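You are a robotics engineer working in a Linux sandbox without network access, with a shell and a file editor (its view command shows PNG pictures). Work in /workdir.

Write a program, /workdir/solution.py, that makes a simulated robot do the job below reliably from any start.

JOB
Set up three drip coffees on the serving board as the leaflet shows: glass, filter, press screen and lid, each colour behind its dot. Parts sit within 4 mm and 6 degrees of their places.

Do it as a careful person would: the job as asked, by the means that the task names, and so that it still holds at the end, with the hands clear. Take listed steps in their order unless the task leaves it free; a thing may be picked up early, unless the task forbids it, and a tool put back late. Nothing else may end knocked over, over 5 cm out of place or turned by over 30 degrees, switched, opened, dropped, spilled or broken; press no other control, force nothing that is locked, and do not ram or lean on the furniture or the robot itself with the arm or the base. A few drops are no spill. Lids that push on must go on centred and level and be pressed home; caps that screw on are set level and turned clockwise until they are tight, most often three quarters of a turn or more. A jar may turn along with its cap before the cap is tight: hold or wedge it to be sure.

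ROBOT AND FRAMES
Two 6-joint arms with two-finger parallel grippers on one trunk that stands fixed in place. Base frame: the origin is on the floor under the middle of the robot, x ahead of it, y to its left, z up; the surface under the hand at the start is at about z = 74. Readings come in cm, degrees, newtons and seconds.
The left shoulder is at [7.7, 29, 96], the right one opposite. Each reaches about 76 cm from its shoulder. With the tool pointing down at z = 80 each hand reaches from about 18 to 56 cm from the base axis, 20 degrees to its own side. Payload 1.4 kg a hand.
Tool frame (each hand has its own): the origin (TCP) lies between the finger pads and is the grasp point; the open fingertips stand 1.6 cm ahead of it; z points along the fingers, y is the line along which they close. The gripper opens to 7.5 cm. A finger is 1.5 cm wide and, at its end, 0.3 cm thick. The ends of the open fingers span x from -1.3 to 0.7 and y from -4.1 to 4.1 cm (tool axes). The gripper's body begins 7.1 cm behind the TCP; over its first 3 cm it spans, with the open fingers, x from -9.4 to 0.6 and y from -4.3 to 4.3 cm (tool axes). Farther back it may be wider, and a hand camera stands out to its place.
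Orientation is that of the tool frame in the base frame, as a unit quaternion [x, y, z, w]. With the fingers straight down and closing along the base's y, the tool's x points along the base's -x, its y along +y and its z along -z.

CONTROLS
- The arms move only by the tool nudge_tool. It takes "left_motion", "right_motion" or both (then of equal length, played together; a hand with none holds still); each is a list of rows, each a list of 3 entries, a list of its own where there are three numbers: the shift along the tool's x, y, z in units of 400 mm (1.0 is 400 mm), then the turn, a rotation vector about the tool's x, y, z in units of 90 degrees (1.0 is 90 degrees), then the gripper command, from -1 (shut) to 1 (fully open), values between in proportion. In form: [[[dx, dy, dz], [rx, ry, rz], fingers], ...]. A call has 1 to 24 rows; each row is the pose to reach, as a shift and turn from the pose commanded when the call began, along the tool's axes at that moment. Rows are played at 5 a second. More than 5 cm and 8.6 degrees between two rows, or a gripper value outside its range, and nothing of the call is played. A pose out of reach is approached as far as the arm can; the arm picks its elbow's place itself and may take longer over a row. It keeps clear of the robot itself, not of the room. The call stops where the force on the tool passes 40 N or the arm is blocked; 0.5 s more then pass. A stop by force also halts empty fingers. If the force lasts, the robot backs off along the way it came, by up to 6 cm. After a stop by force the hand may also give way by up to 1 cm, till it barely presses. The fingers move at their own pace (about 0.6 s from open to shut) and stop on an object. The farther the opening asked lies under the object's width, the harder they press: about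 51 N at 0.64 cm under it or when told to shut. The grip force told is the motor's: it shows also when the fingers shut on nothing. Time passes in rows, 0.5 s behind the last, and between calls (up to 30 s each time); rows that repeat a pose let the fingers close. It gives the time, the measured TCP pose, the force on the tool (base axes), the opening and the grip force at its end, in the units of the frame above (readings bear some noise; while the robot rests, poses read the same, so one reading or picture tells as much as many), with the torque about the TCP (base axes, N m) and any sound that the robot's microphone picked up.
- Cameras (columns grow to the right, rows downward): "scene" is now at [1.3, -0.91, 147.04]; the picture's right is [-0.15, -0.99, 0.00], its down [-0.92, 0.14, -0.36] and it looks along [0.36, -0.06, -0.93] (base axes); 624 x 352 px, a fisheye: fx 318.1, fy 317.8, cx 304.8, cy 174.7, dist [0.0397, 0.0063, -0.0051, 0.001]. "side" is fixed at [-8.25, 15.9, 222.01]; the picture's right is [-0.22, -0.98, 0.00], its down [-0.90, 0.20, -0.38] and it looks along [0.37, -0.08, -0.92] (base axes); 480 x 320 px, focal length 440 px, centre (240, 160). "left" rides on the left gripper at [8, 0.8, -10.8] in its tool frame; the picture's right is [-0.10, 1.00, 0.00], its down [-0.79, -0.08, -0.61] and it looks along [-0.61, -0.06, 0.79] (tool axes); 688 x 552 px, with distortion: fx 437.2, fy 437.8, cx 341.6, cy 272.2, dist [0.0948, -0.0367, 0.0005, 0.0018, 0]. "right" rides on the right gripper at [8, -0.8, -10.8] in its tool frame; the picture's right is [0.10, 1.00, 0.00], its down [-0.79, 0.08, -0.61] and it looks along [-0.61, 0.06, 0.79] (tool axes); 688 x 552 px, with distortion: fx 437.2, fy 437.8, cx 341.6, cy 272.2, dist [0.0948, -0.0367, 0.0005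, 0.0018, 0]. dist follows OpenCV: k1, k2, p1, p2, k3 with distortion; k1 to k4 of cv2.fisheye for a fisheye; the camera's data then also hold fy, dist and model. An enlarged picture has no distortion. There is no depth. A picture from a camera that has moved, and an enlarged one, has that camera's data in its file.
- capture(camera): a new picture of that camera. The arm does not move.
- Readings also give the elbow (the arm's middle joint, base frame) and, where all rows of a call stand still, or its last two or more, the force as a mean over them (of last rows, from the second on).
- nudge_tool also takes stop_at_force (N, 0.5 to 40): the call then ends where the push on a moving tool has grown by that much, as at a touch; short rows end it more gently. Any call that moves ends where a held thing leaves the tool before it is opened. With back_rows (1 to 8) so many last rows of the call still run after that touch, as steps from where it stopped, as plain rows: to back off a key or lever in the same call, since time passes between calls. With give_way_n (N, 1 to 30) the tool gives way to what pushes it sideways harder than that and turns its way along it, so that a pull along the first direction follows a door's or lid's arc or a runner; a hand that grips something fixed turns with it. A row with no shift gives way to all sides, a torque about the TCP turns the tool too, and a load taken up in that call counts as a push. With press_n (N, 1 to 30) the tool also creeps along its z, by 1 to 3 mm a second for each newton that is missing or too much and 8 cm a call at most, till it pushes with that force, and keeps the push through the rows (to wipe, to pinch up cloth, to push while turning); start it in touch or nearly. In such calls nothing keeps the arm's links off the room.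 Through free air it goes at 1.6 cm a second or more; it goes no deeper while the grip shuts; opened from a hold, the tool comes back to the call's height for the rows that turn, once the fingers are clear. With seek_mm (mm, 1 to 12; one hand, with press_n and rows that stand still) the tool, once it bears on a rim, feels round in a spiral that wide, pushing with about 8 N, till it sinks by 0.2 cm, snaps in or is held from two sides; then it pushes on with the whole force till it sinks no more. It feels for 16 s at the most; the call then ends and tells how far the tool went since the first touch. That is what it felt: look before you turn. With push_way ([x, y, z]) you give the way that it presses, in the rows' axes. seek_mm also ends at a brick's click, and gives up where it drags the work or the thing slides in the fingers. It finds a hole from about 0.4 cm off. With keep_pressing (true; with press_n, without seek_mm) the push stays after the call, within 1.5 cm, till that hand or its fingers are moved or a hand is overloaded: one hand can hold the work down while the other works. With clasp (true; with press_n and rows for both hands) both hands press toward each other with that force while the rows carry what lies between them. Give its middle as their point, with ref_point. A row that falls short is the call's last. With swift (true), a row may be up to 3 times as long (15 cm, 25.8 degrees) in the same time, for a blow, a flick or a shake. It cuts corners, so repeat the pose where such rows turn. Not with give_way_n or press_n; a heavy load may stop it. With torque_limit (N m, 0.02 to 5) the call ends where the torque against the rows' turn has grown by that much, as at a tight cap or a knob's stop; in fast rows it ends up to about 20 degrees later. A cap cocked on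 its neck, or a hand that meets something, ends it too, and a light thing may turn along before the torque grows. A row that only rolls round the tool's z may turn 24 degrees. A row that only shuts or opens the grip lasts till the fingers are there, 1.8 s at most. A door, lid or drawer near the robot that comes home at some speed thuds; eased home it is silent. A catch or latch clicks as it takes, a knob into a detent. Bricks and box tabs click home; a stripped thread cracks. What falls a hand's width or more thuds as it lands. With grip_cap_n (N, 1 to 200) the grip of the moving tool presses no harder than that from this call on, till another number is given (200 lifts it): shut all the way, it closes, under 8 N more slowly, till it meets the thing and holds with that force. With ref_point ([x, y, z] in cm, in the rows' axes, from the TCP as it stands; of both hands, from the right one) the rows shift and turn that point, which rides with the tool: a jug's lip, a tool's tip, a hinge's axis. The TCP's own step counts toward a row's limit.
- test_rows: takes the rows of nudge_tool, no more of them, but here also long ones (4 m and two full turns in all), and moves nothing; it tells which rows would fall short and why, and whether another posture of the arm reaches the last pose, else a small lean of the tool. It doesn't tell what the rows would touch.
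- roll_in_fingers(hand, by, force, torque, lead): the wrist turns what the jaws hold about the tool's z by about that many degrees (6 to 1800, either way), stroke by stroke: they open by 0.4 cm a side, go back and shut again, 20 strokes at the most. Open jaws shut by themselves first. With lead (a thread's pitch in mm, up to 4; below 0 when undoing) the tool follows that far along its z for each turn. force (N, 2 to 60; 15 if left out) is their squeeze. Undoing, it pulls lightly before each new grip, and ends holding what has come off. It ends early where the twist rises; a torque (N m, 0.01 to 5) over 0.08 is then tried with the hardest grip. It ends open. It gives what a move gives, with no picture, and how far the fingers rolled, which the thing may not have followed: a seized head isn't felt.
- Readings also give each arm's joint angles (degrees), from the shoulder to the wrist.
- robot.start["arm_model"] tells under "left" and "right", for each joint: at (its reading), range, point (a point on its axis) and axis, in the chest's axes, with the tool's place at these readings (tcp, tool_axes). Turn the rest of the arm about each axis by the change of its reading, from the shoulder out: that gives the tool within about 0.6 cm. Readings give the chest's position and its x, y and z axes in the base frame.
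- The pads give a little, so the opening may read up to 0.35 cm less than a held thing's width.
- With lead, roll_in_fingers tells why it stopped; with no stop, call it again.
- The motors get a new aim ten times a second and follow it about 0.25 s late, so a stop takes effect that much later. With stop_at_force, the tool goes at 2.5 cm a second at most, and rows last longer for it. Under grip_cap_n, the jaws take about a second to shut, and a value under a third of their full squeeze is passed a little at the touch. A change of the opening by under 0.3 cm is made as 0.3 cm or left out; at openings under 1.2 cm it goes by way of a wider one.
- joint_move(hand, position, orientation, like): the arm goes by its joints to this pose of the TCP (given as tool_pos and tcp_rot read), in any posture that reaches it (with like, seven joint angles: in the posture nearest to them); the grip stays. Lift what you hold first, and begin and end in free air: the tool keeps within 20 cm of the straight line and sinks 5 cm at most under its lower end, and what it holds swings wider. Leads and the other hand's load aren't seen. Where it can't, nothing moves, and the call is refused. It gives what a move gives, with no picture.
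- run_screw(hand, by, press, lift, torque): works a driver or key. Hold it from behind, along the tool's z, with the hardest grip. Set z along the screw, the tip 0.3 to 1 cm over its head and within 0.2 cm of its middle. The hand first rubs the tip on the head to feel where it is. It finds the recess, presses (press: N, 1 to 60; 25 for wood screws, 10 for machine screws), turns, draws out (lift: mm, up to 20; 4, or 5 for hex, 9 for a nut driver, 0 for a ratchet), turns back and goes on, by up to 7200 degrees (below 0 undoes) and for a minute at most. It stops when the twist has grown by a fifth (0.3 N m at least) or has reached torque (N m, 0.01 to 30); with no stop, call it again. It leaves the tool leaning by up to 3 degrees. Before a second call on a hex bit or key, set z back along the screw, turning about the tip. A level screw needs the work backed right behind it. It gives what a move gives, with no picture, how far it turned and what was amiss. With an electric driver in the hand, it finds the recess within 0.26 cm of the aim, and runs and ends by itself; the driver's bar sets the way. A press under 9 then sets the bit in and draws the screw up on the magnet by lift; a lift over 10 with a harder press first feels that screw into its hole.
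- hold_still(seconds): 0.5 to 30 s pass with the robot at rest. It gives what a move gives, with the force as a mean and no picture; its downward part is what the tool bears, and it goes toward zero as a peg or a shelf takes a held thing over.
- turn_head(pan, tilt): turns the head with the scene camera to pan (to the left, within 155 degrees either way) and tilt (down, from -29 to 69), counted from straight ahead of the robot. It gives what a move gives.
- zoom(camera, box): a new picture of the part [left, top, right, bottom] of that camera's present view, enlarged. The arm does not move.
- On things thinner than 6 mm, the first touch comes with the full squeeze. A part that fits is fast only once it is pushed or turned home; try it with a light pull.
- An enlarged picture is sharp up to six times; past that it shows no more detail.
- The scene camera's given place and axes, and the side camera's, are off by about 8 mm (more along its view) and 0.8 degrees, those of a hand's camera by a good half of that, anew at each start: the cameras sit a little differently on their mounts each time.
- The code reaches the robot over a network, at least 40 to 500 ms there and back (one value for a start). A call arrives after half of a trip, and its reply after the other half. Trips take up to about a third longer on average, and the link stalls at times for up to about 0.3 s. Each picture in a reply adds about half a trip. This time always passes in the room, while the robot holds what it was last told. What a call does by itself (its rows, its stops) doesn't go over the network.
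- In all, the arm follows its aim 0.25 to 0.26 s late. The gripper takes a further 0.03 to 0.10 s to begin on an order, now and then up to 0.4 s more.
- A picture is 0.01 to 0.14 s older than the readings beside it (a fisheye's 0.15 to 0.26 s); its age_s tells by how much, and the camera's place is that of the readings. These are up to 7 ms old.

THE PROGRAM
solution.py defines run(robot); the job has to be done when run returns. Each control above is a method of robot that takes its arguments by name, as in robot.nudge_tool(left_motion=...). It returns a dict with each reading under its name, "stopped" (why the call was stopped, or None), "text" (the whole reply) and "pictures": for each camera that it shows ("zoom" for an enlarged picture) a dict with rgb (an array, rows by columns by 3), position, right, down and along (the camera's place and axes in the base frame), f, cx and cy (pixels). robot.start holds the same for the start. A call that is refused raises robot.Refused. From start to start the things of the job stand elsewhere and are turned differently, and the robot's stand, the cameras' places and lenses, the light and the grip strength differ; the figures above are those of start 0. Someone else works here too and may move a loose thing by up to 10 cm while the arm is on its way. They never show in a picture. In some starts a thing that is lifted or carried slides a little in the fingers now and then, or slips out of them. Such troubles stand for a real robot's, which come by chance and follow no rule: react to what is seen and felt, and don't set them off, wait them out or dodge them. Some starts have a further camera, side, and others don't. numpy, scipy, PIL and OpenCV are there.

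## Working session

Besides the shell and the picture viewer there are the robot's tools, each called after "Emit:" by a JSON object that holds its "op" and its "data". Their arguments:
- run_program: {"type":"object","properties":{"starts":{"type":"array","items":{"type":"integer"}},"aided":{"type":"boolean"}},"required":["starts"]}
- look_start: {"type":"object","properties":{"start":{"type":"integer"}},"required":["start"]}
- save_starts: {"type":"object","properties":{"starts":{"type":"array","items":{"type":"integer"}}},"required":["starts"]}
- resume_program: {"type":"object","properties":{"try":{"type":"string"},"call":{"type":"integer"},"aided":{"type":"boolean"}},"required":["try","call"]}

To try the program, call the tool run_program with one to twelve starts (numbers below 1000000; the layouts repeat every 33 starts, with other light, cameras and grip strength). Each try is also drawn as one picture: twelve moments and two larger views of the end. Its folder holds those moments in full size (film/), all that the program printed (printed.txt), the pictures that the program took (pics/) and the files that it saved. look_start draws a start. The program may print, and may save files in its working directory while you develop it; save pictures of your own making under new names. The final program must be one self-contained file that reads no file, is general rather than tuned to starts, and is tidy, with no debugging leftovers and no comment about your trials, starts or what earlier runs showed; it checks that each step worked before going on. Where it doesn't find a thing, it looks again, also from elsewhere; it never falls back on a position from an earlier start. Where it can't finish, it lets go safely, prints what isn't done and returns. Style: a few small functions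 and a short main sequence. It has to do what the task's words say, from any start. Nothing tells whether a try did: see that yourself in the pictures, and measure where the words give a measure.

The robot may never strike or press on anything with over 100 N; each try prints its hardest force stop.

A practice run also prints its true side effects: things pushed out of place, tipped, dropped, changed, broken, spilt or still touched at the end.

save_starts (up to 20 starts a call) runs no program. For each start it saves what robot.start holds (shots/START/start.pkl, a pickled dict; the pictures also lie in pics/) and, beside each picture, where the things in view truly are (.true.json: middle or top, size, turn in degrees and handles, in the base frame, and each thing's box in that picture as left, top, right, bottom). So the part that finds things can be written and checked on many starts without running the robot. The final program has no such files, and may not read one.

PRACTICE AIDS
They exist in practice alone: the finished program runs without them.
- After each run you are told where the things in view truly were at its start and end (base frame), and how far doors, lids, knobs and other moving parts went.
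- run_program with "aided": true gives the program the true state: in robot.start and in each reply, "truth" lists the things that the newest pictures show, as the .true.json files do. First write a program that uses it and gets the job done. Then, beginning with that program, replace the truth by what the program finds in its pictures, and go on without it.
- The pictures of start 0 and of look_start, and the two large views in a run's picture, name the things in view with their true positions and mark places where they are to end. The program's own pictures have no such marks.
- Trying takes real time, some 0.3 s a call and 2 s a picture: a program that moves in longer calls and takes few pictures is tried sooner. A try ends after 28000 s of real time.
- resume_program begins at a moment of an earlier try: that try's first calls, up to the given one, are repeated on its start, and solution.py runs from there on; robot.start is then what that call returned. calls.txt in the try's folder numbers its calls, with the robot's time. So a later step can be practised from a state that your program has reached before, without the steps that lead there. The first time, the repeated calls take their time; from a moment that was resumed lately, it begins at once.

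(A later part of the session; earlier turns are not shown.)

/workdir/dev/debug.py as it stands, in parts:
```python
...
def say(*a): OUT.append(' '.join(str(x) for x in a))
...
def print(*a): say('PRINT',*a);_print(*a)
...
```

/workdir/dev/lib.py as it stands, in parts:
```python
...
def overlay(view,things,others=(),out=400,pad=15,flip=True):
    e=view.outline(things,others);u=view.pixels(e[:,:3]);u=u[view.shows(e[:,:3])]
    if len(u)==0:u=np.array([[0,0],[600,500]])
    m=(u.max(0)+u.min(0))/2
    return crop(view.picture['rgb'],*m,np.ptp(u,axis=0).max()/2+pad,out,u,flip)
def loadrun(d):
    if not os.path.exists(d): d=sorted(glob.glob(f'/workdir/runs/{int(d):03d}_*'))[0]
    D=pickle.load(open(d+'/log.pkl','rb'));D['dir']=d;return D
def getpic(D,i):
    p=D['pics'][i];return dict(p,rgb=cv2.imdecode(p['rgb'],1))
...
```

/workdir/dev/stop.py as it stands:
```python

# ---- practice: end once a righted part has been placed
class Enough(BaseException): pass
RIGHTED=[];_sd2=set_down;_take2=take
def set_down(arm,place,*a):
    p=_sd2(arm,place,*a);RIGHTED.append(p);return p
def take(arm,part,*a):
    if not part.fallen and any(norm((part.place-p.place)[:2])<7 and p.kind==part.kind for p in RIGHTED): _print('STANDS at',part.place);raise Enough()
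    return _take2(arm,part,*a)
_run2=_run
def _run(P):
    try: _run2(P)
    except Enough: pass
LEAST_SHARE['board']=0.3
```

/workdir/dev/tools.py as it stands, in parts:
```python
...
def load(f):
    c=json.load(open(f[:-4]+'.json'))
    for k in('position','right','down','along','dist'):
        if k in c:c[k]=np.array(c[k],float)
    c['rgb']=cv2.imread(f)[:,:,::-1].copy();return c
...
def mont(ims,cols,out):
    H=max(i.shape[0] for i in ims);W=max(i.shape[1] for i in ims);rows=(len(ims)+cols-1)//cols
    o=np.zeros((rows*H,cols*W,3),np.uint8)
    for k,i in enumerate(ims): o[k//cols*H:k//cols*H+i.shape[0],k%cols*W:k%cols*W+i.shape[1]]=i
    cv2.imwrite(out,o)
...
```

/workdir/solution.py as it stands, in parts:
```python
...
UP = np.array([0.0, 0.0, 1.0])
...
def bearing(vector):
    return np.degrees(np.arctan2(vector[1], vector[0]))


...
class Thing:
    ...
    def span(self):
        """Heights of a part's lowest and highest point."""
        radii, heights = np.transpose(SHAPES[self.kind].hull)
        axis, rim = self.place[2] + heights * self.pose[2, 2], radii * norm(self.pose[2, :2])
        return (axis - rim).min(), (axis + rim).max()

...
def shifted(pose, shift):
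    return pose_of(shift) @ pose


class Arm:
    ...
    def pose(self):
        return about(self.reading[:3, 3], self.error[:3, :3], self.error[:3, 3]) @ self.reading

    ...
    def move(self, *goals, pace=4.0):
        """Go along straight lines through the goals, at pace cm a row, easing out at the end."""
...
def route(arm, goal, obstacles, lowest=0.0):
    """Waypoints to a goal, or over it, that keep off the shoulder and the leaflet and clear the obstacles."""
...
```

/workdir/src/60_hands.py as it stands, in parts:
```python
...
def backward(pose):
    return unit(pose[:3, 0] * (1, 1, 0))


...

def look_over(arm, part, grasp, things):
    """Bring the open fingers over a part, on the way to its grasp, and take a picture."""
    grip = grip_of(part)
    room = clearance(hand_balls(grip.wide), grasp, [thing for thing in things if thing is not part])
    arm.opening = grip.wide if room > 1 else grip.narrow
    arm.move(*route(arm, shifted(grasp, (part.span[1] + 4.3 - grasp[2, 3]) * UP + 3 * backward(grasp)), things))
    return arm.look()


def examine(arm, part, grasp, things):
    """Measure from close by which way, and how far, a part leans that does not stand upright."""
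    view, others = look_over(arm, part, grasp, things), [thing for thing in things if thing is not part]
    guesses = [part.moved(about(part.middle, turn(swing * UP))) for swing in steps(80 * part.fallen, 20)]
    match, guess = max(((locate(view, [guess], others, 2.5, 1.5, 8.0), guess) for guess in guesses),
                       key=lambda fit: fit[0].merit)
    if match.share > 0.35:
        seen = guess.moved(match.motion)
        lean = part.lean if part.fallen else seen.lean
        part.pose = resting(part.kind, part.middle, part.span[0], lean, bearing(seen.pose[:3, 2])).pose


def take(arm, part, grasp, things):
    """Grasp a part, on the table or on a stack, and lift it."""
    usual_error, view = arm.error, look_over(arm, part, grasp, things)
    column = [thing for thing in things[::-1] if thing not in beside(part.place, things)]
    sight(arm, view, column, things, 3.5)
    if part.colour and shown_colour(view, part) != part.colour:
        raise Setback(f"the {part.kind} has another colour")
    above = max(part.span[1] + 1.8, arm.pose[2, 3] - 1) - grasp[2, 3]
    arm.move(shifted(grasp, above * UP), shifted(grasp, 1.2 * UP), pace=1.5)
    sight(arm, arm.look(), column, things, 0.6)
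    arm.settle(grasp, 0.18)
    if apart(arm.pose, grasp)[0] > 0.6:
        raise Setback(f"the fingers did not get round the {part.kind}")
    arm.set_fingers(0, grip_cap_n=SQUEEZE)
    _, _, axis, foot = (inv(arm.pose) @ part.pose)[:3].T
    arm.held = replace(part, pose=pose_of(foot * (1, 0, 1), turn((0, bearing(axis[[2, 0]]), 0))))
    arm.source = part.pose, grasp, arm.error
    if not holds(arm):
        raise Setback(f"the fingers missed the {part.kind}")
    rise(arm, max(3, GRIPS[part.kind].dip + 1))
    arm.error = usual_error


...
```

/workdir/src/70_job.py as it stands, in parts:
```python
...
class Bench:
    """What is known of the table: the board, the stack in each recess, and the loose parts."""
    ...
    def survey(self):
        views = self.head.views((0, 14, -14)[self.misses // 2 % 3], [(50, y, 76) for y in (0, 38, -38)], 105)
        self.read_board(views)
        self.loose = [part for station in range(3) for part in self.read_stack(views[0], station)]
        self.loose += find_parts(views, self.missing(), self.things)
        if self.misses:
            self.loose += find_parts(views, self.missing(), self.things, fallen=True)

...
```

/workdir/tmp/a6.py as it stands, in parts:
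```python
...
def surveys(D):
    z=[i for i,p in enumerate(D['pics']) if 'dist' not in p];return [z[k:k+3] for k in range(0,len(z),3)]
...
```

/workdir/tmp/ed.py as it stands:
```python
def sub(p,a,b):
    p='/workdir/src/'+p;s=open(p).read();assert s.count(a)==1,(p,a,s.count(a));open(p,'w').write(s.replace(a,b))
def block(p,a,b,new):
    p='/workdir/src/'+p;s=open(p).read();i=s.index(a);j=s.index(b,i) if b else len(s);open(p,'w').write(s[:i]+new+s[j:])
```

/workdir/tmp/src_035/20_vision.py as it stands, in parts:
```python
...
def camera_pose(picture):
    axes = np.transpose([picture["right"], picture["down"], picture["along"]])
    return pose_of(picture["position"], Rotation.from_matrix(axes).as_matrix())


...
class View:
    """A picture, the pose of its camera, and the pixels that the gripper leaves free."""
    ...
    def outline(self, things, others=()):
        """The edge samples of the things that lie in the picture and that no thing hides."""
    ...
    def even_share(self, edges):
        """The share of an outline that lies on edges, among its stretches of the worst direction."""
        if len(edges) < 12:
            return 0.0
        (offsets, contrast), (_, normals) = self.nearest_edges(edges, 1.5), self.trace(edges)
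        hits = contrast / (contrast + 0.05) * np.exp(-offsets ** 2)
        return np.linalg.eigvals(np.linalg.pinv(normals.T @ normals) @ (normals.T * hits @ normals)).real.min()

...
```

View /workdir/tmp/m.png

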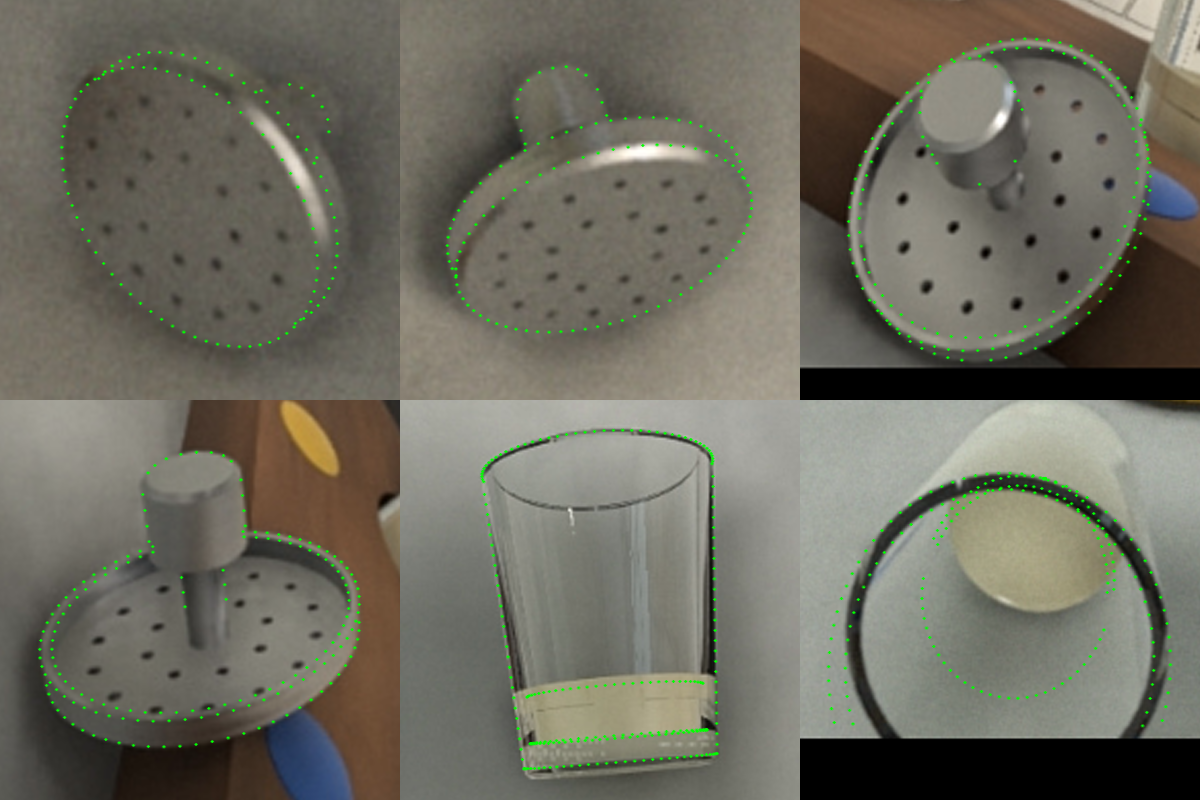

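```bash
cd /workdir; sed -i 's/steps(80 \* part.fallen, 20)/steps(75 * part.fallen, 15)/' src/60_hands.py; grep -A8 "fit146" runs/035_start27/out.txt | cut -c1-160;  python3 dev/show.py runs/035_start27 2 1 146 147
```

```text
      fit146 sight screen share 0.61 m 0.61 [-0.04  0.15  0.03] [-0.2  0.2 -0.3]
        err [ 0.35 -0.08 -0.31] [-0.4  0.6 -0.8] 
 83 t558 r rows 7 [ 44.18 -12.35  79.  ] F [-1.3 -0.1  3.1] gap 4.49 0.1   
      fit147 sight screen share 0.24 m 0.21 [-0.04  0.57  0.35] [ 0.5 -0.7  0.7]
PRINT Looking again: the screen is not where it was.
 85 t564 r rows 24 [ 29.47 -35.62  94.32] F [ 3.5 -0.9  0.7] gap 4.49 0.1   
 86 t566 r rows 8 [ 21.48 -47.83  98.23] F [ 3.1 -2.5  1.1] gap 4.49 0.1   
      fit148 find_board board share 0.68 m 0.68 [-0.07 -0.11 -0.02] [-0.  -0.   0.1]
      fit149 find_board board share 0.09 m 0.09 [ 0.02 -0.08 -0.  ] [-0.   0.   0.3]
```

View /workdir/tmp/m.png

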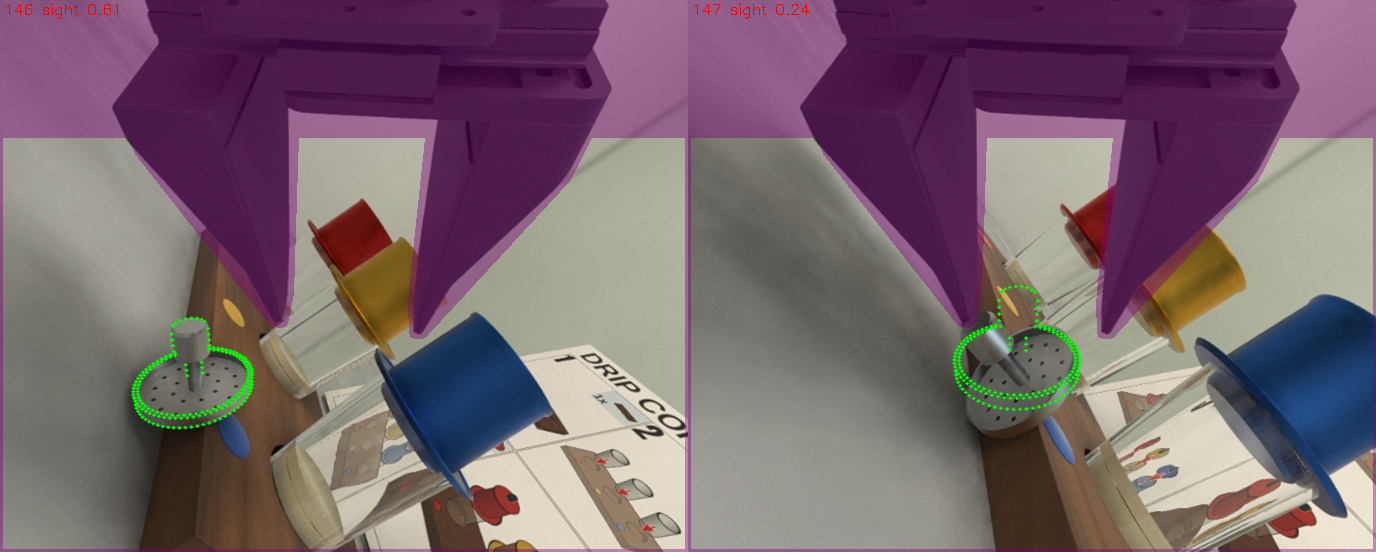

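```bash
cd /workdir; python3 - <<'E'
exec(open('tmp/ed.py').read())
sub('60_hands.py','''def look_over(arm''','''def short_of(part, grasp, distance):
    """The grasp, drawn back along the part's axis, or straight up if the part has fallen."""
    return shifted(grasp, distance * (UP if part.fallen else part.pose[:3, 2]))


def look_over(arm''')
sub('60_hands.py','''    arm.move(*route(arm, shifted(grasp, (part.span[1] + 4.3 - grasp[2, 3]) * UP + 3 * backward(grasp)), things))
''','''    hover = short_of(part, grasp, part.span[1] + 4.3 - grasp[2, 3])
    arm.move(*route(arm, shifted(hover, 3 * backward(grasp)), things))
''')
sub('60_hands.py','arm.move(shifted(grasp, above * UP), shifted(grasp, 1.2 * UP), pace=1.5)','arm.move(short_of(part, grasp, above), short_of(part, grasp, 1.2), pace=1.5)')
E
cat >> dev/debug.py <<'E'
_examine=examine
def examine(arm,part,*a):
    b=(part.lean,bearing(part.pose[:3,2]));_examine(arm,part,*a);say('EXAMINE',part.kind,'%.0f to %.0f ->'%b,'%.0f to %.0f'%(part.lean,bearing(part.pose[:3,2])))
E
./build.sh; cat dev/stop.py >> solution.py; python3 -c "import solution"
```

```text
(no output)
```

Emit:
{"op": "resume_program", "data": {"try": "024_start30", "call": 246}}

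```text
start 30: the program ran to its end; ended at 588 s after 59 calls; force stops 0; side effects: none; picture: runs/036_start30/film.png
truly, at the start (base frame, cm): coffee glass middle [37.2, 12.0, 77.8], turned -94.0 degrees; coffee filter middle [39.9, 33.2, 76.9], turned -119.0 degrees; press screen middle [41.7, -25.5, 75.6], turned -109.0 degrees; filter lid middle [38.7, -40.5, 75.4], turned -83.0 degrees; coffee glass middle [61.1, 18.7, 77.8], turned -80.0 degrees; coffee filter middle [65.3, 28.9, 76.9], turned -106.0 degrees; press screen middle [54.3, -24.9, 75.6], turned -92.0 degrees; filter lid middle [66.2, -33.3, 75.4], turned -16.0 degrees; coffee glass middle [38.9, 20.5, 77.8], turned -92.0 degrees; coffee filter middle [58.2, 46.3, 76.9], turned -63.0 degrees; press screen middle [49.6, -31.7, 75.6], turned 165.0 degrees; filter lid middle [52.1, -49.7, 75.4], turned -55.0 degrees
truly, at the end (base frame, cm): coffee glass middle [54.7, -13.5, 79.0], turned -126.0 degrees; coffee filter middle [54.7, 7.4, 85.0], turned -149.0 degrees; press screen middle [54.7, 7.5, 86.1], turned -75.0 degrees; filter lid middle [38.7, -40.5, 75.4], turned -83.0 degrees; coffee glass middle [54.8, 7.5, 79.0], turned -93.0 degrees; coffee filter middle [54.8, -2.9, 85.0], turned -139.0 degrees; press screen middle [54.8, -2.8, 86.1], turned -67.0 degrees; filter lid middle [66.2, -33.3, 75.4], turned -16.0 degrees; coffee glass middle [54.8, -3.1, 79.0], turned -112.0 degrees; coffee filter middle [54.7, -13.5, 85.0], turned -157.0 degrees; press screen middle [34.7, 14.0, 75.6], turned 34.0 degrees; filter lid middle [52.1, -49.7, 75.4], turned -55.0 degrees
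Looking again: the screen is not where it was.
STANDS at [34.72 13.75 74.  ]
calls 59 pics 22 cpu 55
```

Emit:
{"op": "resume_program", "data": {"try": "024_start27", "call": 227}}

```text
start 27: the program ran to its end; ended at 667 s after 155 calls; force stops 0; side effects: none; picture: runs/037_start27/film.png
truly, at the start (base frame, cm): coffee glass middle [41.9, 15.0, 77.8], turned -83.0 degrees; coffee filter middle [39.7, 39.6, 76.9], turned -141.0 degrees; press screen middle [43.4, -23.2, 75.6], turned -173.0 degrees; filter lid middle [44.3, -43.1, 75.4], turned -92.0 degrees; coffee glass middle [62.1, 18.9, 77.8], turned -101.0 degrees; coffee filter middle [59.0, 29.3, 76.9], turned -79.0 degrees; press screen middle [55.8, -26.0, 75.6], turned -103.0 degrees; filter lid middle [56.7, -35.7, 75.4], turned -106.0 degrees; coffee glass middle [43.1, 26.9, 77.8], turned 149.0 degrees; coffee filter middle [54.9, 48.0, 76.9], turned 28.0 degrees; press screen middle [41.2, -34.9, 75.6], turned -57.0 degrees; filter lid middle [70.2, -46.5, 75.4], turned -72.0 degrees; serving board middle [53.7, -3.0, 75.1], turned -90.0 degrees
truly, at the end (base frame, cm): coffee glass middle [54.8, -13.5, 79.0], turned -115.0 degrees; coffee filter middle [54.8, 7.6, 85.0], turned 178.0 degrees; press screen middle [54.8, -13.6, 86.1], turned 156.0 degrees; filter lid middle [54.8, 7.6, 88.7], turned -36.0 degrees; coffee glass middle [54.8, 7.5, 79.0], turned -115.0 degrees; coffee filter middle [54.7, -3.1, 85.0], turned -111.0 degrees; press screen middle [54.9, -2.9, 86.1], turned 159.0 degrees; filter lid middle [54.8, -3.1, 88.7], turned -71.0 degrees; coffee glass middle [54.7, -3.2, 79.0], turned 120.0 degrees; coffee filter middle [54.9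, -13.6, 85.0], turned -64.0 degrees; filter lid middle [34.0, -0.5, 75.4], turned -11.0 degrees
Looking again: the right arm did not get there (out of reach).
STANDS at [34.23 -0.58 74.  ]
calls 155 pics 50 cpu 47
```

Emit:
{"op": "resume_program", "data": {"try": "024_start5", "call": 45}}

```text
start 5: the program ran to its end; ended at 521 s after 135 calls; force stops 0; side effects: none; picture: runs/038_start5/film.png
truly, at the start (base frame, cm): coffee glass middle [40.2, 15.8, 77.8], turned -125.0 degrees; coffee filter middle [38.9, 50.8, 76.9], turned -64.0 degrees; press screen middle [49.0, -13.7, 75.6], turned 84.0 degrees; filter lid middle [51.3, -40.5, 75.4], turned -99.0 degrees; coffee glass middle [65.0, 28.8, 77.8], turned -84.0 degrees; coffee filter middle [55.0, 41.4, 76.9], turned -101.0 degrees; press screen middle [65.1, -17.6, 75.6], turned -91.0 degrees; filter lid middle [67.8, -27.8, 75.4], turned -93.0 degrees; coffee glass middle [53.6, 31.1, 77.8], turned -100.0 degrees; coffee filter middle [72.6, 48.5, 76.9], turned -27.0 degrees; press screen middle [40.3, -24.0, 75.6], turned -89.0 degrees; filter lid middle [50.8, -28.6, 75.4], turned 10.0 degrees
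truly, at the end (base frame, cm): coffee glass middle [54.8, -3.5, 79.0], turned -152.0 degrees; coffee filter middle [38.9, 50.8, 76.9], turned -64.0 degrees; press screen middle [49.0, -13.7, 75.6], turned 84.0 degrees; filter lid middle [51.3, -40.5, 75.4], turned -99.0 degrees; coffee glass middle [54.7, 7.2, 79.0], turned -107.0 degrees; coffee filter middle [55.0, 41.4, 76.9], turned -101.0 degrees; press screen middle [65.1, -17.6, 75.6], turned -91.0 degrees; filter lid middle [67.8, -27.8, 75.4], turned -93.0 degrees; coffee glass middle [51.7, 24.4, 78.3], turned -95.0 degrees; coffee filter middle [72.6, 48.5, 76.9], turned -27.0 degrees; press screen middle [40.3, -24.0, 75.6], turned -89.0 degrees; filter lid middle [50.8, -28.6, 75.4], turned 10.0 degrees
Looking again: no glass is found within reach.
Looking again: no glass is found within reach.
Looking again: no glass is found within reach.
Looking again: no glass is found within reach.
Looking again: no glass is found within reach.
Looking again: no glass is found within reach.
Looking again: no glass is found within reach.
Not done: glass, red filter, screen, red lid, yellow filter, screen, yellow lid, blue filter, screen, blue lid
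calls 135 pics 51 cpu 202
```

Emit:
{"op": "resume_program", "data": {"try": "025_start2", "call": 32}}

```text
start 2: the program ran to its end; ended at 780 s after 506 calls; force stops 0; side effects: none; picture: runs/039_start2/film.png
truly, at the start (base frame, cm): coffee glass middle [44.0, 24.8, 77.8], turned -98.0 degrees; coffee filter middle [44.9, 45.7, 76.9], turned -93.0 degrees; press screen middle [35.6, -18.2, 75.6], turned -126.0 degrees; filter lid middle [43.7, -39.1, 75.4], turned -70.0 degrees; coffee glass middle [60.6, 22.6, 77.8], turned -115.0 degrees; coffee filter middle [55.4, 36.1, 76.9], turned -91.0 degrees; press screen middle [65.7, -18.1, 75.6], turned -116.0 degrees; filter lid middle [44.8, -22.6, 75.4], turned -102.0 degrees; coffee glass middle [33.7, 33.1, 77.8], turned -74.0 degrees; coffee filter middle [66.6, 42.1, 76.9], turned -102.0 degrees; press screen middle [32.1, -29.9, 75.6], turned -77.0 degrees; filter lid middle [67.3, -36.2, 75.4], turned -100.0 degrees
truly, at the end (base frame, cm): coffee glass middle [49.7, -8.6, 79.0], turned -132.0 degrees; coffee filter middle [44.9, 45.7, 76.9], turned -93.0 degrees; press screen middle [35.6, -18.2, 75.6], turned -126.0 degrees; filter lid middle [43.7, -39.1, 75.4], turned -70.0 degrees; coffee glass middle [49.7, 2.0, 79.0], turned -140.0 degrees; coffee filter middle [55.4, 36.1, 76.9], turned -91.0 degrees; press screen middle [65.7, -18.1, 75.6], turned -116.0 degrees; filter lid middle [44.8, -22.6, 75.4], turned -102.0 degrees; coffee glass middle [29.1, 30.4, 76.6], turned -111.0 degrees; coffee filter middle [66.6, 42.1, 76.9], turned -102.0 degrees; press screen middle [32.1, -29.9, 75.6], turned -77.0 degrees; filter lid middle [67.3, -36.2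, 75.4], turned -100.0 degrees
Looking again: no glass is found within reach.
Looking again: no glass is found within reach.
Looking again: no glass is found within reach.
Looking again: no glass is found within reach.
Looking again: no glass is found within reach.
Looking again: no glass is found within reach.
Looking again: no glass is found within reach.
Not done: glass, red filter, screen, red lid, yellow filter, screen, yellow lid, blue filter, screen, blue lid
calls 506 pics 57 cpu 208
```

Emit:
{"op": "resume_program", "data": {"try": "025_start4", "call": 36}}

```text
start 4: the program ran to its end; ended at 360 s after 229 calls; force stops 0; side effects: none; picture: runs/040_start4/film.png
truly, at the start (base frame, cm): coffee glass middle [31.4, 21.2, 77.8], turned -108.0 degrees; coffee filter middle [45.6, 45.0, 76.9], turned -98.0 degrees; press screen middle [32.8, -20.9, 75.6], turned -94.0 degrees; filter lid middle [45.3, -28.3, 75.4], turned -69.0 degrees; coffee glass middle [47.8, 22.9, 77.8], turned -73.0 degrees; coffee filter middle [53.6, 33.9, 76.9], turned -98.0 degrees; press screen middle [61.1, -16.8, 75.6], turned 112.0 degrees; filter lid middle [67.8, -28.5, 75.4], turned -80.0 degrees; coffee glass middle [38.8, 32.0, 77.8], turned -72.0 degrees; coffee filter middle [65.7, 44.8, 76.9], turned -80.0 degrees; press screen middle [36.9, -29.9, 75.6], turned -72.0 degrees; filter lid middle [45.1, -38.3, 75.4], turned -86.0 degrees; serving board middle [48.7, 2.0, 75.1], turned -90.0 degrees
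truly, at the end (base frame, cm): coffee glass middle [33.6, -1.7, 77.8], turned 128.0 degrees; coffee filter middle [45.6, 45.0, 76.9], turned -98.0 degrees; press screen middle [32.8, -20.9, 75.6], turned -94.0 degrees; filter lid middle [45.3, -28.3, 75.4], turned -69.0 degrees; coffee glass middle [49.8, 2.0, 79.0], turned -99.0 degrees; coffee filter middle [53.6, 33.9, 76.9], turned -98.0 degrees; press screen middle [61.1, -16.8, 75.6], turned 112.0 degrees; filter lid middle [67.8, -28.5, 75.4], turned -80.0 degrees; coffee glass middle [49.7, -8.6, 79.0], turned -117.0 degrees; coffee filter middle [65.7, 44.8, 76.9], turned -80.0 degrees; press screen middle [36.9, -29.9, 75.6], turned -72.0 degrees; filter lid middle [45.1, -38.3, 75.4], turned -86.0 degrees
Looking again: the glass is not where it was.
Looking again: the left arm did not get there (out of reach).
STANDS at [33.15 -1.66 73.99]
calls 229 pics 34 cpu 111
```

```bash
cd /workdir; for r in 036_start30 037_start27 039_start2 040_start4; do echo == $r; grep -E "EXAM|TAKE|SETDOWN|PRINT|SURVEY|SHORT|REJ" runs/$r/out.txt | cut -c1-200 | awk '/FALLEN|off-table \[\(/{p=1} p' | head -22; done; grep -B6 "did not get" runs/037_start27/out.txt runs/040_start4/out.txt -h | cut -c1-150
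```

```text
== 036_start30
SURVEY [53.73 -3.25 74.02] [3, 2, 2] [array([-0.01,  0.08]), array([ 0.09, -0.11]), array([ 0.1 , -0.03])] missing [] off-table [('screen', array([ 47.7 , -23.77,  76.26]), 123)]
TAKE right screen  [ 54.08 -24.98  74.  ]  tilt 30 head 6
EXAMINE screen 123 to -60 -> 123 to -48
TAKE right screen  [ 47.47 -23.94  76.26] FALLEN 123 to -48 tilt 42 head 110
SETDOWN [33.9  13.84 75.25] lean 33 tilt 50 head 58 y 148
SURVEY [53.73 -3.25 74.01] [3, 3, 2] [array([-0.01,  0.08]), array([0.13, 0.26]), array([ 0.1 , -0.03])] missing [] off-table []
== 037_start27
SURVEY [53.95 -3.02 74.  ] [2, 2, 2] [array([-0.03,  0.  ]), array([ 0.01, -0.03]), array([ 0.28, -0.06])] missing [] off-table [('screen', array([ 47.57, -12.2 ,  75.5 ]), 41)]
TAKE right screen  [ 44.08 -26.51  74.  ]  tilt 42 head 5
TAKE right screen  [ 54.7  -21.91  74.  ]  tilt 36 head 57
EXAMINE screen 41 to 178 -> 56 to 179
TAKE right screen  [ 47.84 -12.19  75.91]  tilt 71 head 24
 56 t500 r rows 8 [ 40.79 -15.32  81.39] F [-0.7  1.   2.6] gap 4.49 0.0  SHORT 
 58 t502 r rows 5 [ 41.34 -14.32  80.86] F [-1.5 -1.  -0.3] gap 4.49 0.0  SHORT 
PRINT Looking again: the right arm did not get there (out of reach).
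SURVEY [53.96 -3.01 73.99] [3, 3, 2] [array([0.14, 0.26]), array([0.17, 0.11]), array([ 0.28, -0.06])] missing [] off-table [('screen', array([ 47.59, -12.19,  75.51]), 43)]
EXAMINE screen 43 to 178 -> 56 to 180
TAKE right screen  [ 47.84 -12.16  75.87]  tilt 70 head 22
SURVEY [53.96 -3.01 73.99] [3, 3, 3] [array([0.15, 0.27]), array([0.28, 0.11]), array([ 0.14, -0.06])] missing [] off-table []
TAKE right lid red [ 44.73 -43.1   74.  ]  tilt 42 head -19
TAKE right lid yellow [ 57.09 -35.67  74.  ]  tilt 30 head -6
TAKE right lid blue [ 70.68 -46.46  74.  ]  tilt 48 head -14
SETDOWN [34.  0. 74.] lean 0 tilt 48 head 47 y 137
SURVEY [53.96 -3.01 73.99] [4, 4, 3] [array([0.1 , 0.13]), array([ 0.12, -0.08]), array([ 0.13, -0.05])] missing [] off-table []
== 039_start2
SURVEY [48.3   2.05 74.01] [0, 1, 1] [array([0.06, 0.03]), array([-0.01, -0.1 ])] missing [] off-table [('screen', array([54.38,  8.81, 75.84]), 56), ('glass', array([32.17, 29.  , 76.39]), 86)]
PRINT Looking again: no glass is found within reach.
SURVEY [48.26  1.97 74.03] [0, 1, 1] [array([0.06, 0.03]), array([-0.01, -0.09])] missing [] off-table [('glass', array([32.12, 28.89, 76.39]), 86)]
PRINT Looking again: no glass is found within reach.
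SURVEY [48.25  1.97 74.03] [0, 1, 1] [array([0.06, 0.03]), array([-0.01, -0.09])] missing [('glass', '')] off-table []
PRINT Looking again: no glass is found within reach.
SURVEY [48.38  2.14 74.  ] [0, 1, 1] [array([0.06, 0.03]), array([-0.01, -0.1 ])] missing [] off-table [('glass', array([32.24, 29.08, 76.38]), 86)]
PRINT Looking again: no glass is found within reach.
SURVEY [48.38  2.14 74.  ] [0, 1, 1] [array([0.06, 0.03]), array([-0.01, -0.09])] missing [('glass', '')] off-table []
PRINT Looking again: no glass is found within reach.
SURVEY [48.33  2.09 74.  ] [0, 1, 1] [array([0.06, 0.03]), array([-0.01, -0.1 ])] missing [('glass', '')] off-table [('screen', array([54.43,  9.16, 75.84]), 55)]
PRINT Looking again: no glass is found within reach.
PRINT Not done: glass, red filter, screen, red lid, yellow filter, screen, yellow lid, blue filter, screen, blue lid
== 040_start4
SURVEY [48.06  2.31 74.  ] [0, 0, 0] [] missing [('glass', '')] off-table [('screen', array([54.13,  6.8 , 75.84]), 55)]
TAKE left glass  [37.91 32.23 74.  ]  tilt 30 head 4
TAKE left glass  [47.02 23.17 74.  ]  tilt 24 head -9
        err [-0.31  0.93 -0.57] [ 0.7  0.3 -0.1] REJECTED
PRINT Looking again: the glass is not where it was.
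SURVEY [48.05  2.3  74.02] [0, 0, 1] [array([ 0.01, -0.11])] missing [] off-table [('glass', array([33.94,  9.63, 76.41]), 86)]
TAKE left glass  [52.2  24.16 74.  ]  tilt 27 head -7
EXAMINE glass 86 to 157 -> 86 to 157
TAKE left glass  [33.94  9.62 76.41] FALLEN 86 to 157 tilt 42 head -39
128 t246 l rows 7 [30.6  10.89 83.42] F [-0.2  0.4  2.5] gap 7.47 0.1  SHORT 
PRINT Looking again: the left arm did not get there (out of reach).
SURVEY [48.05  2.3  74.01] [0, 1, 1] [array([0.13, 0.06]), array([ 0.01, -0.11])] missing [] off-table [('glass', array([33.94,  9.63, 76.41]), 86)]
EXAMINE glass 86 to 157 -> 86 to 157
TAKE left glass  [33.94  9.62 76.41] FALLEN 86 to 157 tilt 30 head -23
SETDOWN [33.26 -0.69 74.71] lean 16 tilt 40 head 43 y -47
SURVEY [48.11  2.16 74.03] [0, 1, 1] [array([0.12, 0.05]), array([ 0.02, -0.11])] missing [] off-table []
EXAMINE screen 41 to 178 -> 56 to 179
TAKE right screen  [ 47.84 -12.19  75.91]  tilt 71 head 24
 56 t500 r rows 8 [ 40.79 -15.32  81.39] F [-0.7  1.   2.6] gap 4.49 0.0  SHORT 
      fit56 sight screen share 0.60 m 0.60 [-0.18 -0.01 -0.21] [-0.2 -0.8 -0.4]
        err [ 0.5  -0.04 -0.05] [-0.8  0.9 -0.8] 
 58 t502 r rows 5 [ 41.34 -14.32  80.86] F [-1.5 -1.  -0.3] gap 4.49 0.0  SHORT 
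PRINT Looking again: the right arm did not get there (out of reach).
--
 98 t235 l rows 20 [22.93 47.44 98.42] F [-1.7 -1.5 -1.1] gap 7.47 0.1   
TAKE left glass  [33.94  9.62 76.41] FALLEN 86 to 157 tilt 42 head -39
126 t244 l rows 17 [27.81 11.21 85.51] F [-1.7  2.5  0. ] gap 7.47 0.0   
      fit96 sight glass share 0.53 m 0.53 [-0.14  0.06 -0.07] [-0.1 -0.3 -0. ]
        err [-0.49  0.51 -0.28] [ 0.7  0.5 -0.1] 
128 t246 l rows 7 [30.6  10.89 83.42] F [-0.2  0.4  2.5] gap 7.47 0.1  SHORT 
PRINT Looking again: the left arm did not get there (out of reach).
```

```bash
cd /workdir; cat tmp/a6.py; cat dev/tools.py | head -50; ls runs | tr '\n' ' '
```

```text
# replay all head surveys of an aided run, compare the loose parts with the truth
exec(open('/workdir/tmp/y3.py').read().split('def samples')[0])
import types
from multiprocessing import Pool
def surveys(D):
    z=[i for i,p in enumerate(D['pics']) if 'dist' not in p];return [z[k:k+3] for k in range(0,len(z),3)]
def one(d):
    D=loadrun(d);o=[];n=0
    B=Bench(types.SimpleNamespace(start=pickle.load(open(f'shots/0/start.pkl','rb'))))
    for S in surveys(D):
        P=[getpic(D,i) for i in S];B.head.views=lambda *a:[View(p,camera_pose(p)@B.head.mount) for p in P]
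        B.survey();n+=1
        TT=[];TB=None
        for p in P:
            TB,T=true_things(D,p['call']);TT+=T
        toT=TB.pose@inv(B.board.pose);bad=[]
        for p in B.loose:
            m=apply(toT@p.pose,H[p.kind]*UP);e=min([norm(apply(t.pose,H[t.kind]*UP)-m) for t in TT if t.kind==p.kind],default=99);lean=misfit(p,np.eye(4))[2]
            if e>1.3 or lean>8: bad.append(f'{p.kind} {m.round(1)} err {e:.1f} lean {lean:.0f}')
        if bad or B.missing(): o.append(f"{d[5:]} call {P[0]['call']} {[len(s) for s in B.stacks]} missing {B.missing()} {bad}")
    return '\n'.join(o+[f'{d[5:]} surveys {n}'])
for o in Pool(2).imap(one,sorted(glob.glob(f'runs/{sys.argv[1]}*'))):print(o)
import numpy as np,cv2,json,pickle,glob,os
from scipy.spatial.transform import Rotation as Rot
np.set_printoptions(precision=2,suppress=True,linewidth=170)
def load(f):
    c=json.load(open(f[:-4]+'.json'))
    for k in('position','right','down','along','dist'):
        if k in c:c[k]=np.array(c[k],float)
    c['rgb']=cv2.imread(f)[:,:,::-1].copy();return c
def axes(c):
    R=np.array([c['right'],c['down'],c['along']]).T
    u,_,v=np.linalg.svd(R);return u@v
def projc(c,X):
    x,y=X[...,0]/X[...,2],X[...,1]/X[...,2]
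    if c.get('model')=='fisheye':
        r=np.hypot(x,y)+1e-9;t=np.arctan(r);k=c['dist']
        f=t*(1+k[0]*t**2+k[1]*t**4+k[2]*t**6+k[3]*t**8)/r;x,y=x*f,y*f
    elif c.get('model')=='radial':
        k1,k2,p1,p2,k3=c['dist'];r2=x*x+y*y;f=1+k1*r2+k2*r2**2+k3*r2**3
        x,y=x*f+2*p1*x*y+p2*(r2+2*x*x),y*f+p1*(r2+2*y*y)+2*p2*x*y
    return np.stack([x*c['f']+c['cx'],y*c.get('fy',c['f'])+c['cy']],-1)
def proj(c,P): return projc(c,(np.asarray(P,float)-c['position'])@axes(c))
def circle(r,z,c=(0,0),n=90):
    a=np.linspace(0,2*np.pi,n,endpoint=False)
    return np.c_[c[0]+r*np.cos(a),c[1]+r*np.sin(a),np.full(n,z)]
def crop(im,cx,cy,h,out=500,pts=None,flip=False):
    s=out/(2*h);M=np.array([[s,0,-(cx-h)*s],[0,s,-(cy-h)*s]])
    o=cv2.warpAffine(np.ascontiguousarray(im[:,:,::-1]),M,(out,out),flags=cv2.INTER_CUBIC)
    if pts is not None:
        for p in pts:
            q=M@[p[0],p[1],1]
            if np.all(np.abs(q)<5000): cv2.circle(o,(int(q[0]*16),int(q[1]*16)),14,(0,255,0),-1,cv2.LINE_AA,4)
    return o[::-1,::-1].copy() if flip else o
def mont(ims,cols,out):
    H=max(i.shape[0] for i in ims);W=max(i.shape[1] for i in ims);rows=(len(ims)+cols-1)//cols
    o=np.zeros((rows*H,cols*W,3),np.uint8)
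    for k,i in enumerate(ims): o[k//cols*H:k//cols*H+i.shape[0],k%cols*W:k%cols*W+i.shape[1]]=i
    cv2.imwrite(out,o)
def loadlog(d):
    L=pickle.load(open(d+'/log.pkl','rb'))
    for e in L:
        for c,p in e['pictures'].items(): p['rgb']=cv2.imdecode(p['rgb'],1)
    return L
003_start2 004_start2 005_start2 006_start15 006_start17 006_start27 006_start31 006_start5 006_start9 007_start2 008_start0 009_start0 010_start10 010_start30 010_start5 011_start1 011_start10 011_start3 011_start30 011_start4 011_start5 011_start6 011_start7 012_start11 012_start12 012_start13 012_start14 012_start16 012_start18 012_start19 012_start20 012_start21 012_start22 012_start23 012_start8 013_start11 013_start13 013_start14 013_start16 013_start21 013_start22 013_start5 013_start8 014_start0 014_start1 015_start13 015_start17 015_start2 015_start21 015_start5 015_start9 016_start17 017_start13 018_start24 018_start25 018_start26 018_start28 018_start29 018_start32 018_start33 018_start34 018_start35 018_start36 018_start37 018_start49 019_start0 019_start1 019_start2 019_start3 019_start4 019_start5 019_start6 019_start7 019_start8 019_start9 020_start3 021_start9 022_start4 023_start4 024_start10 024_start13 024_start14 024_start15 024_start16 024_start17 024_start25 024_start27 024_start30 024_start31 024_start32 024_start5 025_start0 025_start1 025_start10 025_start11 025_start2 025_start3 025_start4 025_start6 025_start7 025_start9 026_start3 027_start9 028_start7 029_start17 030_start17 031_start17 032_start15 033_start30 034_start31 035_start27 036_start30 037_start27 038_start5 039_start2 040_start4 
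```

```bash
cd /workdir; (time python3 tmp/a6.py 012) 2>&1 | tail -40
```

```text
multiprocessing.pool.RemoteTraceback: 
"""
Traceback (most recent call last):
  File "/workdir/tmp/a6.py", line 15, in one
    TB,T=true_things(D,p['call']);TT+=T
         ~~~~~~~~~~~^^^^^^^^^^^^^
  File "<string>", line 5, in true_things
IndexError: list index out of range
"""

The above exception was the direct cause of the following exception:

Traceback (most recent call last):
  File "/workdir/tmp/a6.py", line 22, in <module>
    for o in Pool(2).imap(one,sorted(glob.glob(f'runs/{sys.argv[1]}*'))):print(o)
             ~~~~~~~~~~~~^^^^^^^^^^^^^^^^^^^^^^^^^^^^^^^^^^^^^^^^^^^^^^^
IndexError: list index out of range

real	0m13.432s
user	0m25.961s
sys	0m0.212s
```

```bash
cd /workdir; python3 - <<'E'
import pickle,glob
for d in sorted(glob.glob('runs/0[12]*')):
    try: D=pickle.load(open(d+'/log.pkl','rb'))
    except Exception: continue
    if isinstance(D,dict) and any('truth' in e for e in D['log']): print(d[5:],end=' ')
E
(time python3 tmp/a6.py 019) 2>&1 | tail -40
```

```text
013_start11 013_start13 013_start14 013_start16 013_start21 013_start22 013_start5 013_start8 015_start13 015_start17 015_start2 015_start21 015_start5 015_start9 016_start17 017_start13 019_start0 019_start1 019_start2 019_start3 019_start4 019_start5 019_start6 019_start7 019_start8 019_start9 020_start3 021_start9 022_start4 023_start4 024_start10 024_start13 024_start14 024_start15 024_start16 024_start17 024_start25 024_start27 024_start30 024_start31 024_start32 024_start5 025_start0 025_start1 025_start10 025_start11 025_start2 025_start3 025_start4 025_start6 025_start7 025_start9 019_start0 surveys 9
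019_start1 surveys 8
019_start2 call 8 [0, 0, 0] missing [] ['screen [56.1 -8.1 76.7] err 13.9 lean 56']
019_start2 surveys 9
019_start3 call 234 [3, 3, 2] missing [] ['screen [ 53.2 -16.1  76.4] err 0.1 lean 35']
019_start3 call 246 [3, 3, 2] missing [] ['screen [ 53.2 -16.1  76.4] err 0.1 lean 35']
019_start3 call 260 [3, 3, 2] missing [] ['screen [ 53.1 -16.1  76.5] err 0.1 lean 35']
019_start3 call 273 [3, 3, 2] missing [] ['screen [ 53.1 -16.1  76.4] err 0.1 lean 35']
019_start3 call 287 [3, 3, 2] missing [] ['screen [ 53.2 -16.1  76.5] err 0.1 lean 35']
019_start3 surveys 10
019_start4 call 217 [3, 2, 2] missing [('screen', '')] []
019_start4 call 228 [3, 2, 2] missing [('screen', '')] []
019_start4 surveys 9
019_start5 surveys 14
019_start6 surveys 7
019_start7 surveys 9
019_start8 call 237 [3, 2, 2] missing [] ['screen [ 51.4 -15.8  76.3] err 0.4 lean 40']
019_start8 call 246 [3, 3, 2] missing [] ['screen [ 51.4 -15.8  76.3] err 0.3 lean 40']
019_start8 call 259 [3, 3, 2] missing [] ['screen [ 51.4 -15.8  76.4] err 0.3 lean 39']
019_start8 call 271 [3, 3, 2] missing [] ['screen [ 51.4 -15.8  76.4] err 0.3 lean 39']
019_start8 call 284 [3, 3, 2] missing [] ['screen [ 51.4 -15.8  76.3] err 0.3 lean 40']
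019_start8 surveys 10
019_start9 call 181 [2, 2, 2] missing [] ['screen [ 47.2 -25.7  76.7] err 0.1 lean 42']
019_start9 call 196 [2, 2, 2] missing [] ['screen [ 47.2 -25.7  76.6] err 0.0 lean 42']
019_start9 call 209 [2, 2, 2] missing [] ['screen [ 47.2 -25.7  76.6] err 0.1 lean 42']
019_start9 call 248 [3, 2, 2] missing [] ['screen [ 47.2 -25.7  76.7] err 0.1 lean 42']
019_start9 call 278 [3, 3, 2] missing [] ['screen [ 47.3 -25.8  76.3] err 0.3 lean 41']
019_start9 call 289 [3, 3, 2] missing [] ['screen [ 47.2 -25.7  76.6] err 0.1 lean 41']
019_start9 call 298 [3, 3, 2] missing [] ['screen [ 47.2 -25.7  76.7] err 0.1 lean 41']
019_start9 call 311 [3, 3, 2] missing [] ['screen [ 47.3 -25.8  76.3] err 0.3 lean 41']
019_start9 call 323 [3, 3, 2] missing [] ['screen [ 47.3 -25.8  76.3] err 0.3 lean 41']
019_start9 call 336 [3, 3, 2] missing [] ['screen [ 47.2 -25.7  76.7] err 0.1 lean 42']
019_start9 surveys 14

real	6m45.340s
user	12m3.217s
sys	0m1.576s
```

```bash
cd /workdir; cat > tmp/c2.py <<'E'
exec(open('/workdir/tmp/a6.py').read().split('def one')[0])
D=loadrun('runs/019_start2');S=surveys(D)[0]
B=Bench(types.SimpleNamespace(start=pickle.load(open(f'shots/0/start.pkl','rb'))))
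P=[getpic(D,i) for i in S];B.head.views=lambda *a:[View(p,camera_pose(p)@B.head.mount) for p in P]
_c=candidates;C=[]
def candidates(*a):
    for o in _c(*a): C.append(o);yield o
B.survey()
ims=[];seen=[]
for s,p,v in sorted(C,key=lambda o:-o[0]):
    if p.kind=='screen' and all(norm(p.middle-q)>1 for q in seen):
        seen.append(p.middle);print(round(s,2),p.middle,round(p.lean),round(v.even_share(v.outline([p],[B.board])),2),len(v.outline([p],[B.board])),len(v.outline([p])));ims.append(overlay(v,[p],[B.board],out=300,flip=False))
mont(ims[:8],4,'tmp/m.png')
E
python3 tmp/c2.py
```

```text
0.52 [ 65.19 -18.    75.6 ] 0 0.45 173 173
0.5 [ 35.09 -18.08  75.6 ] 0 0.48 183 183
0.5 [55.68 -8.04 76.74] 56 0.09 95 101
0.49 [ 31.63 -29.74  75.6 ] 0 0.48 183 183
0.46 [55.68  8.7  76.73] 56 0.08 95 101
```

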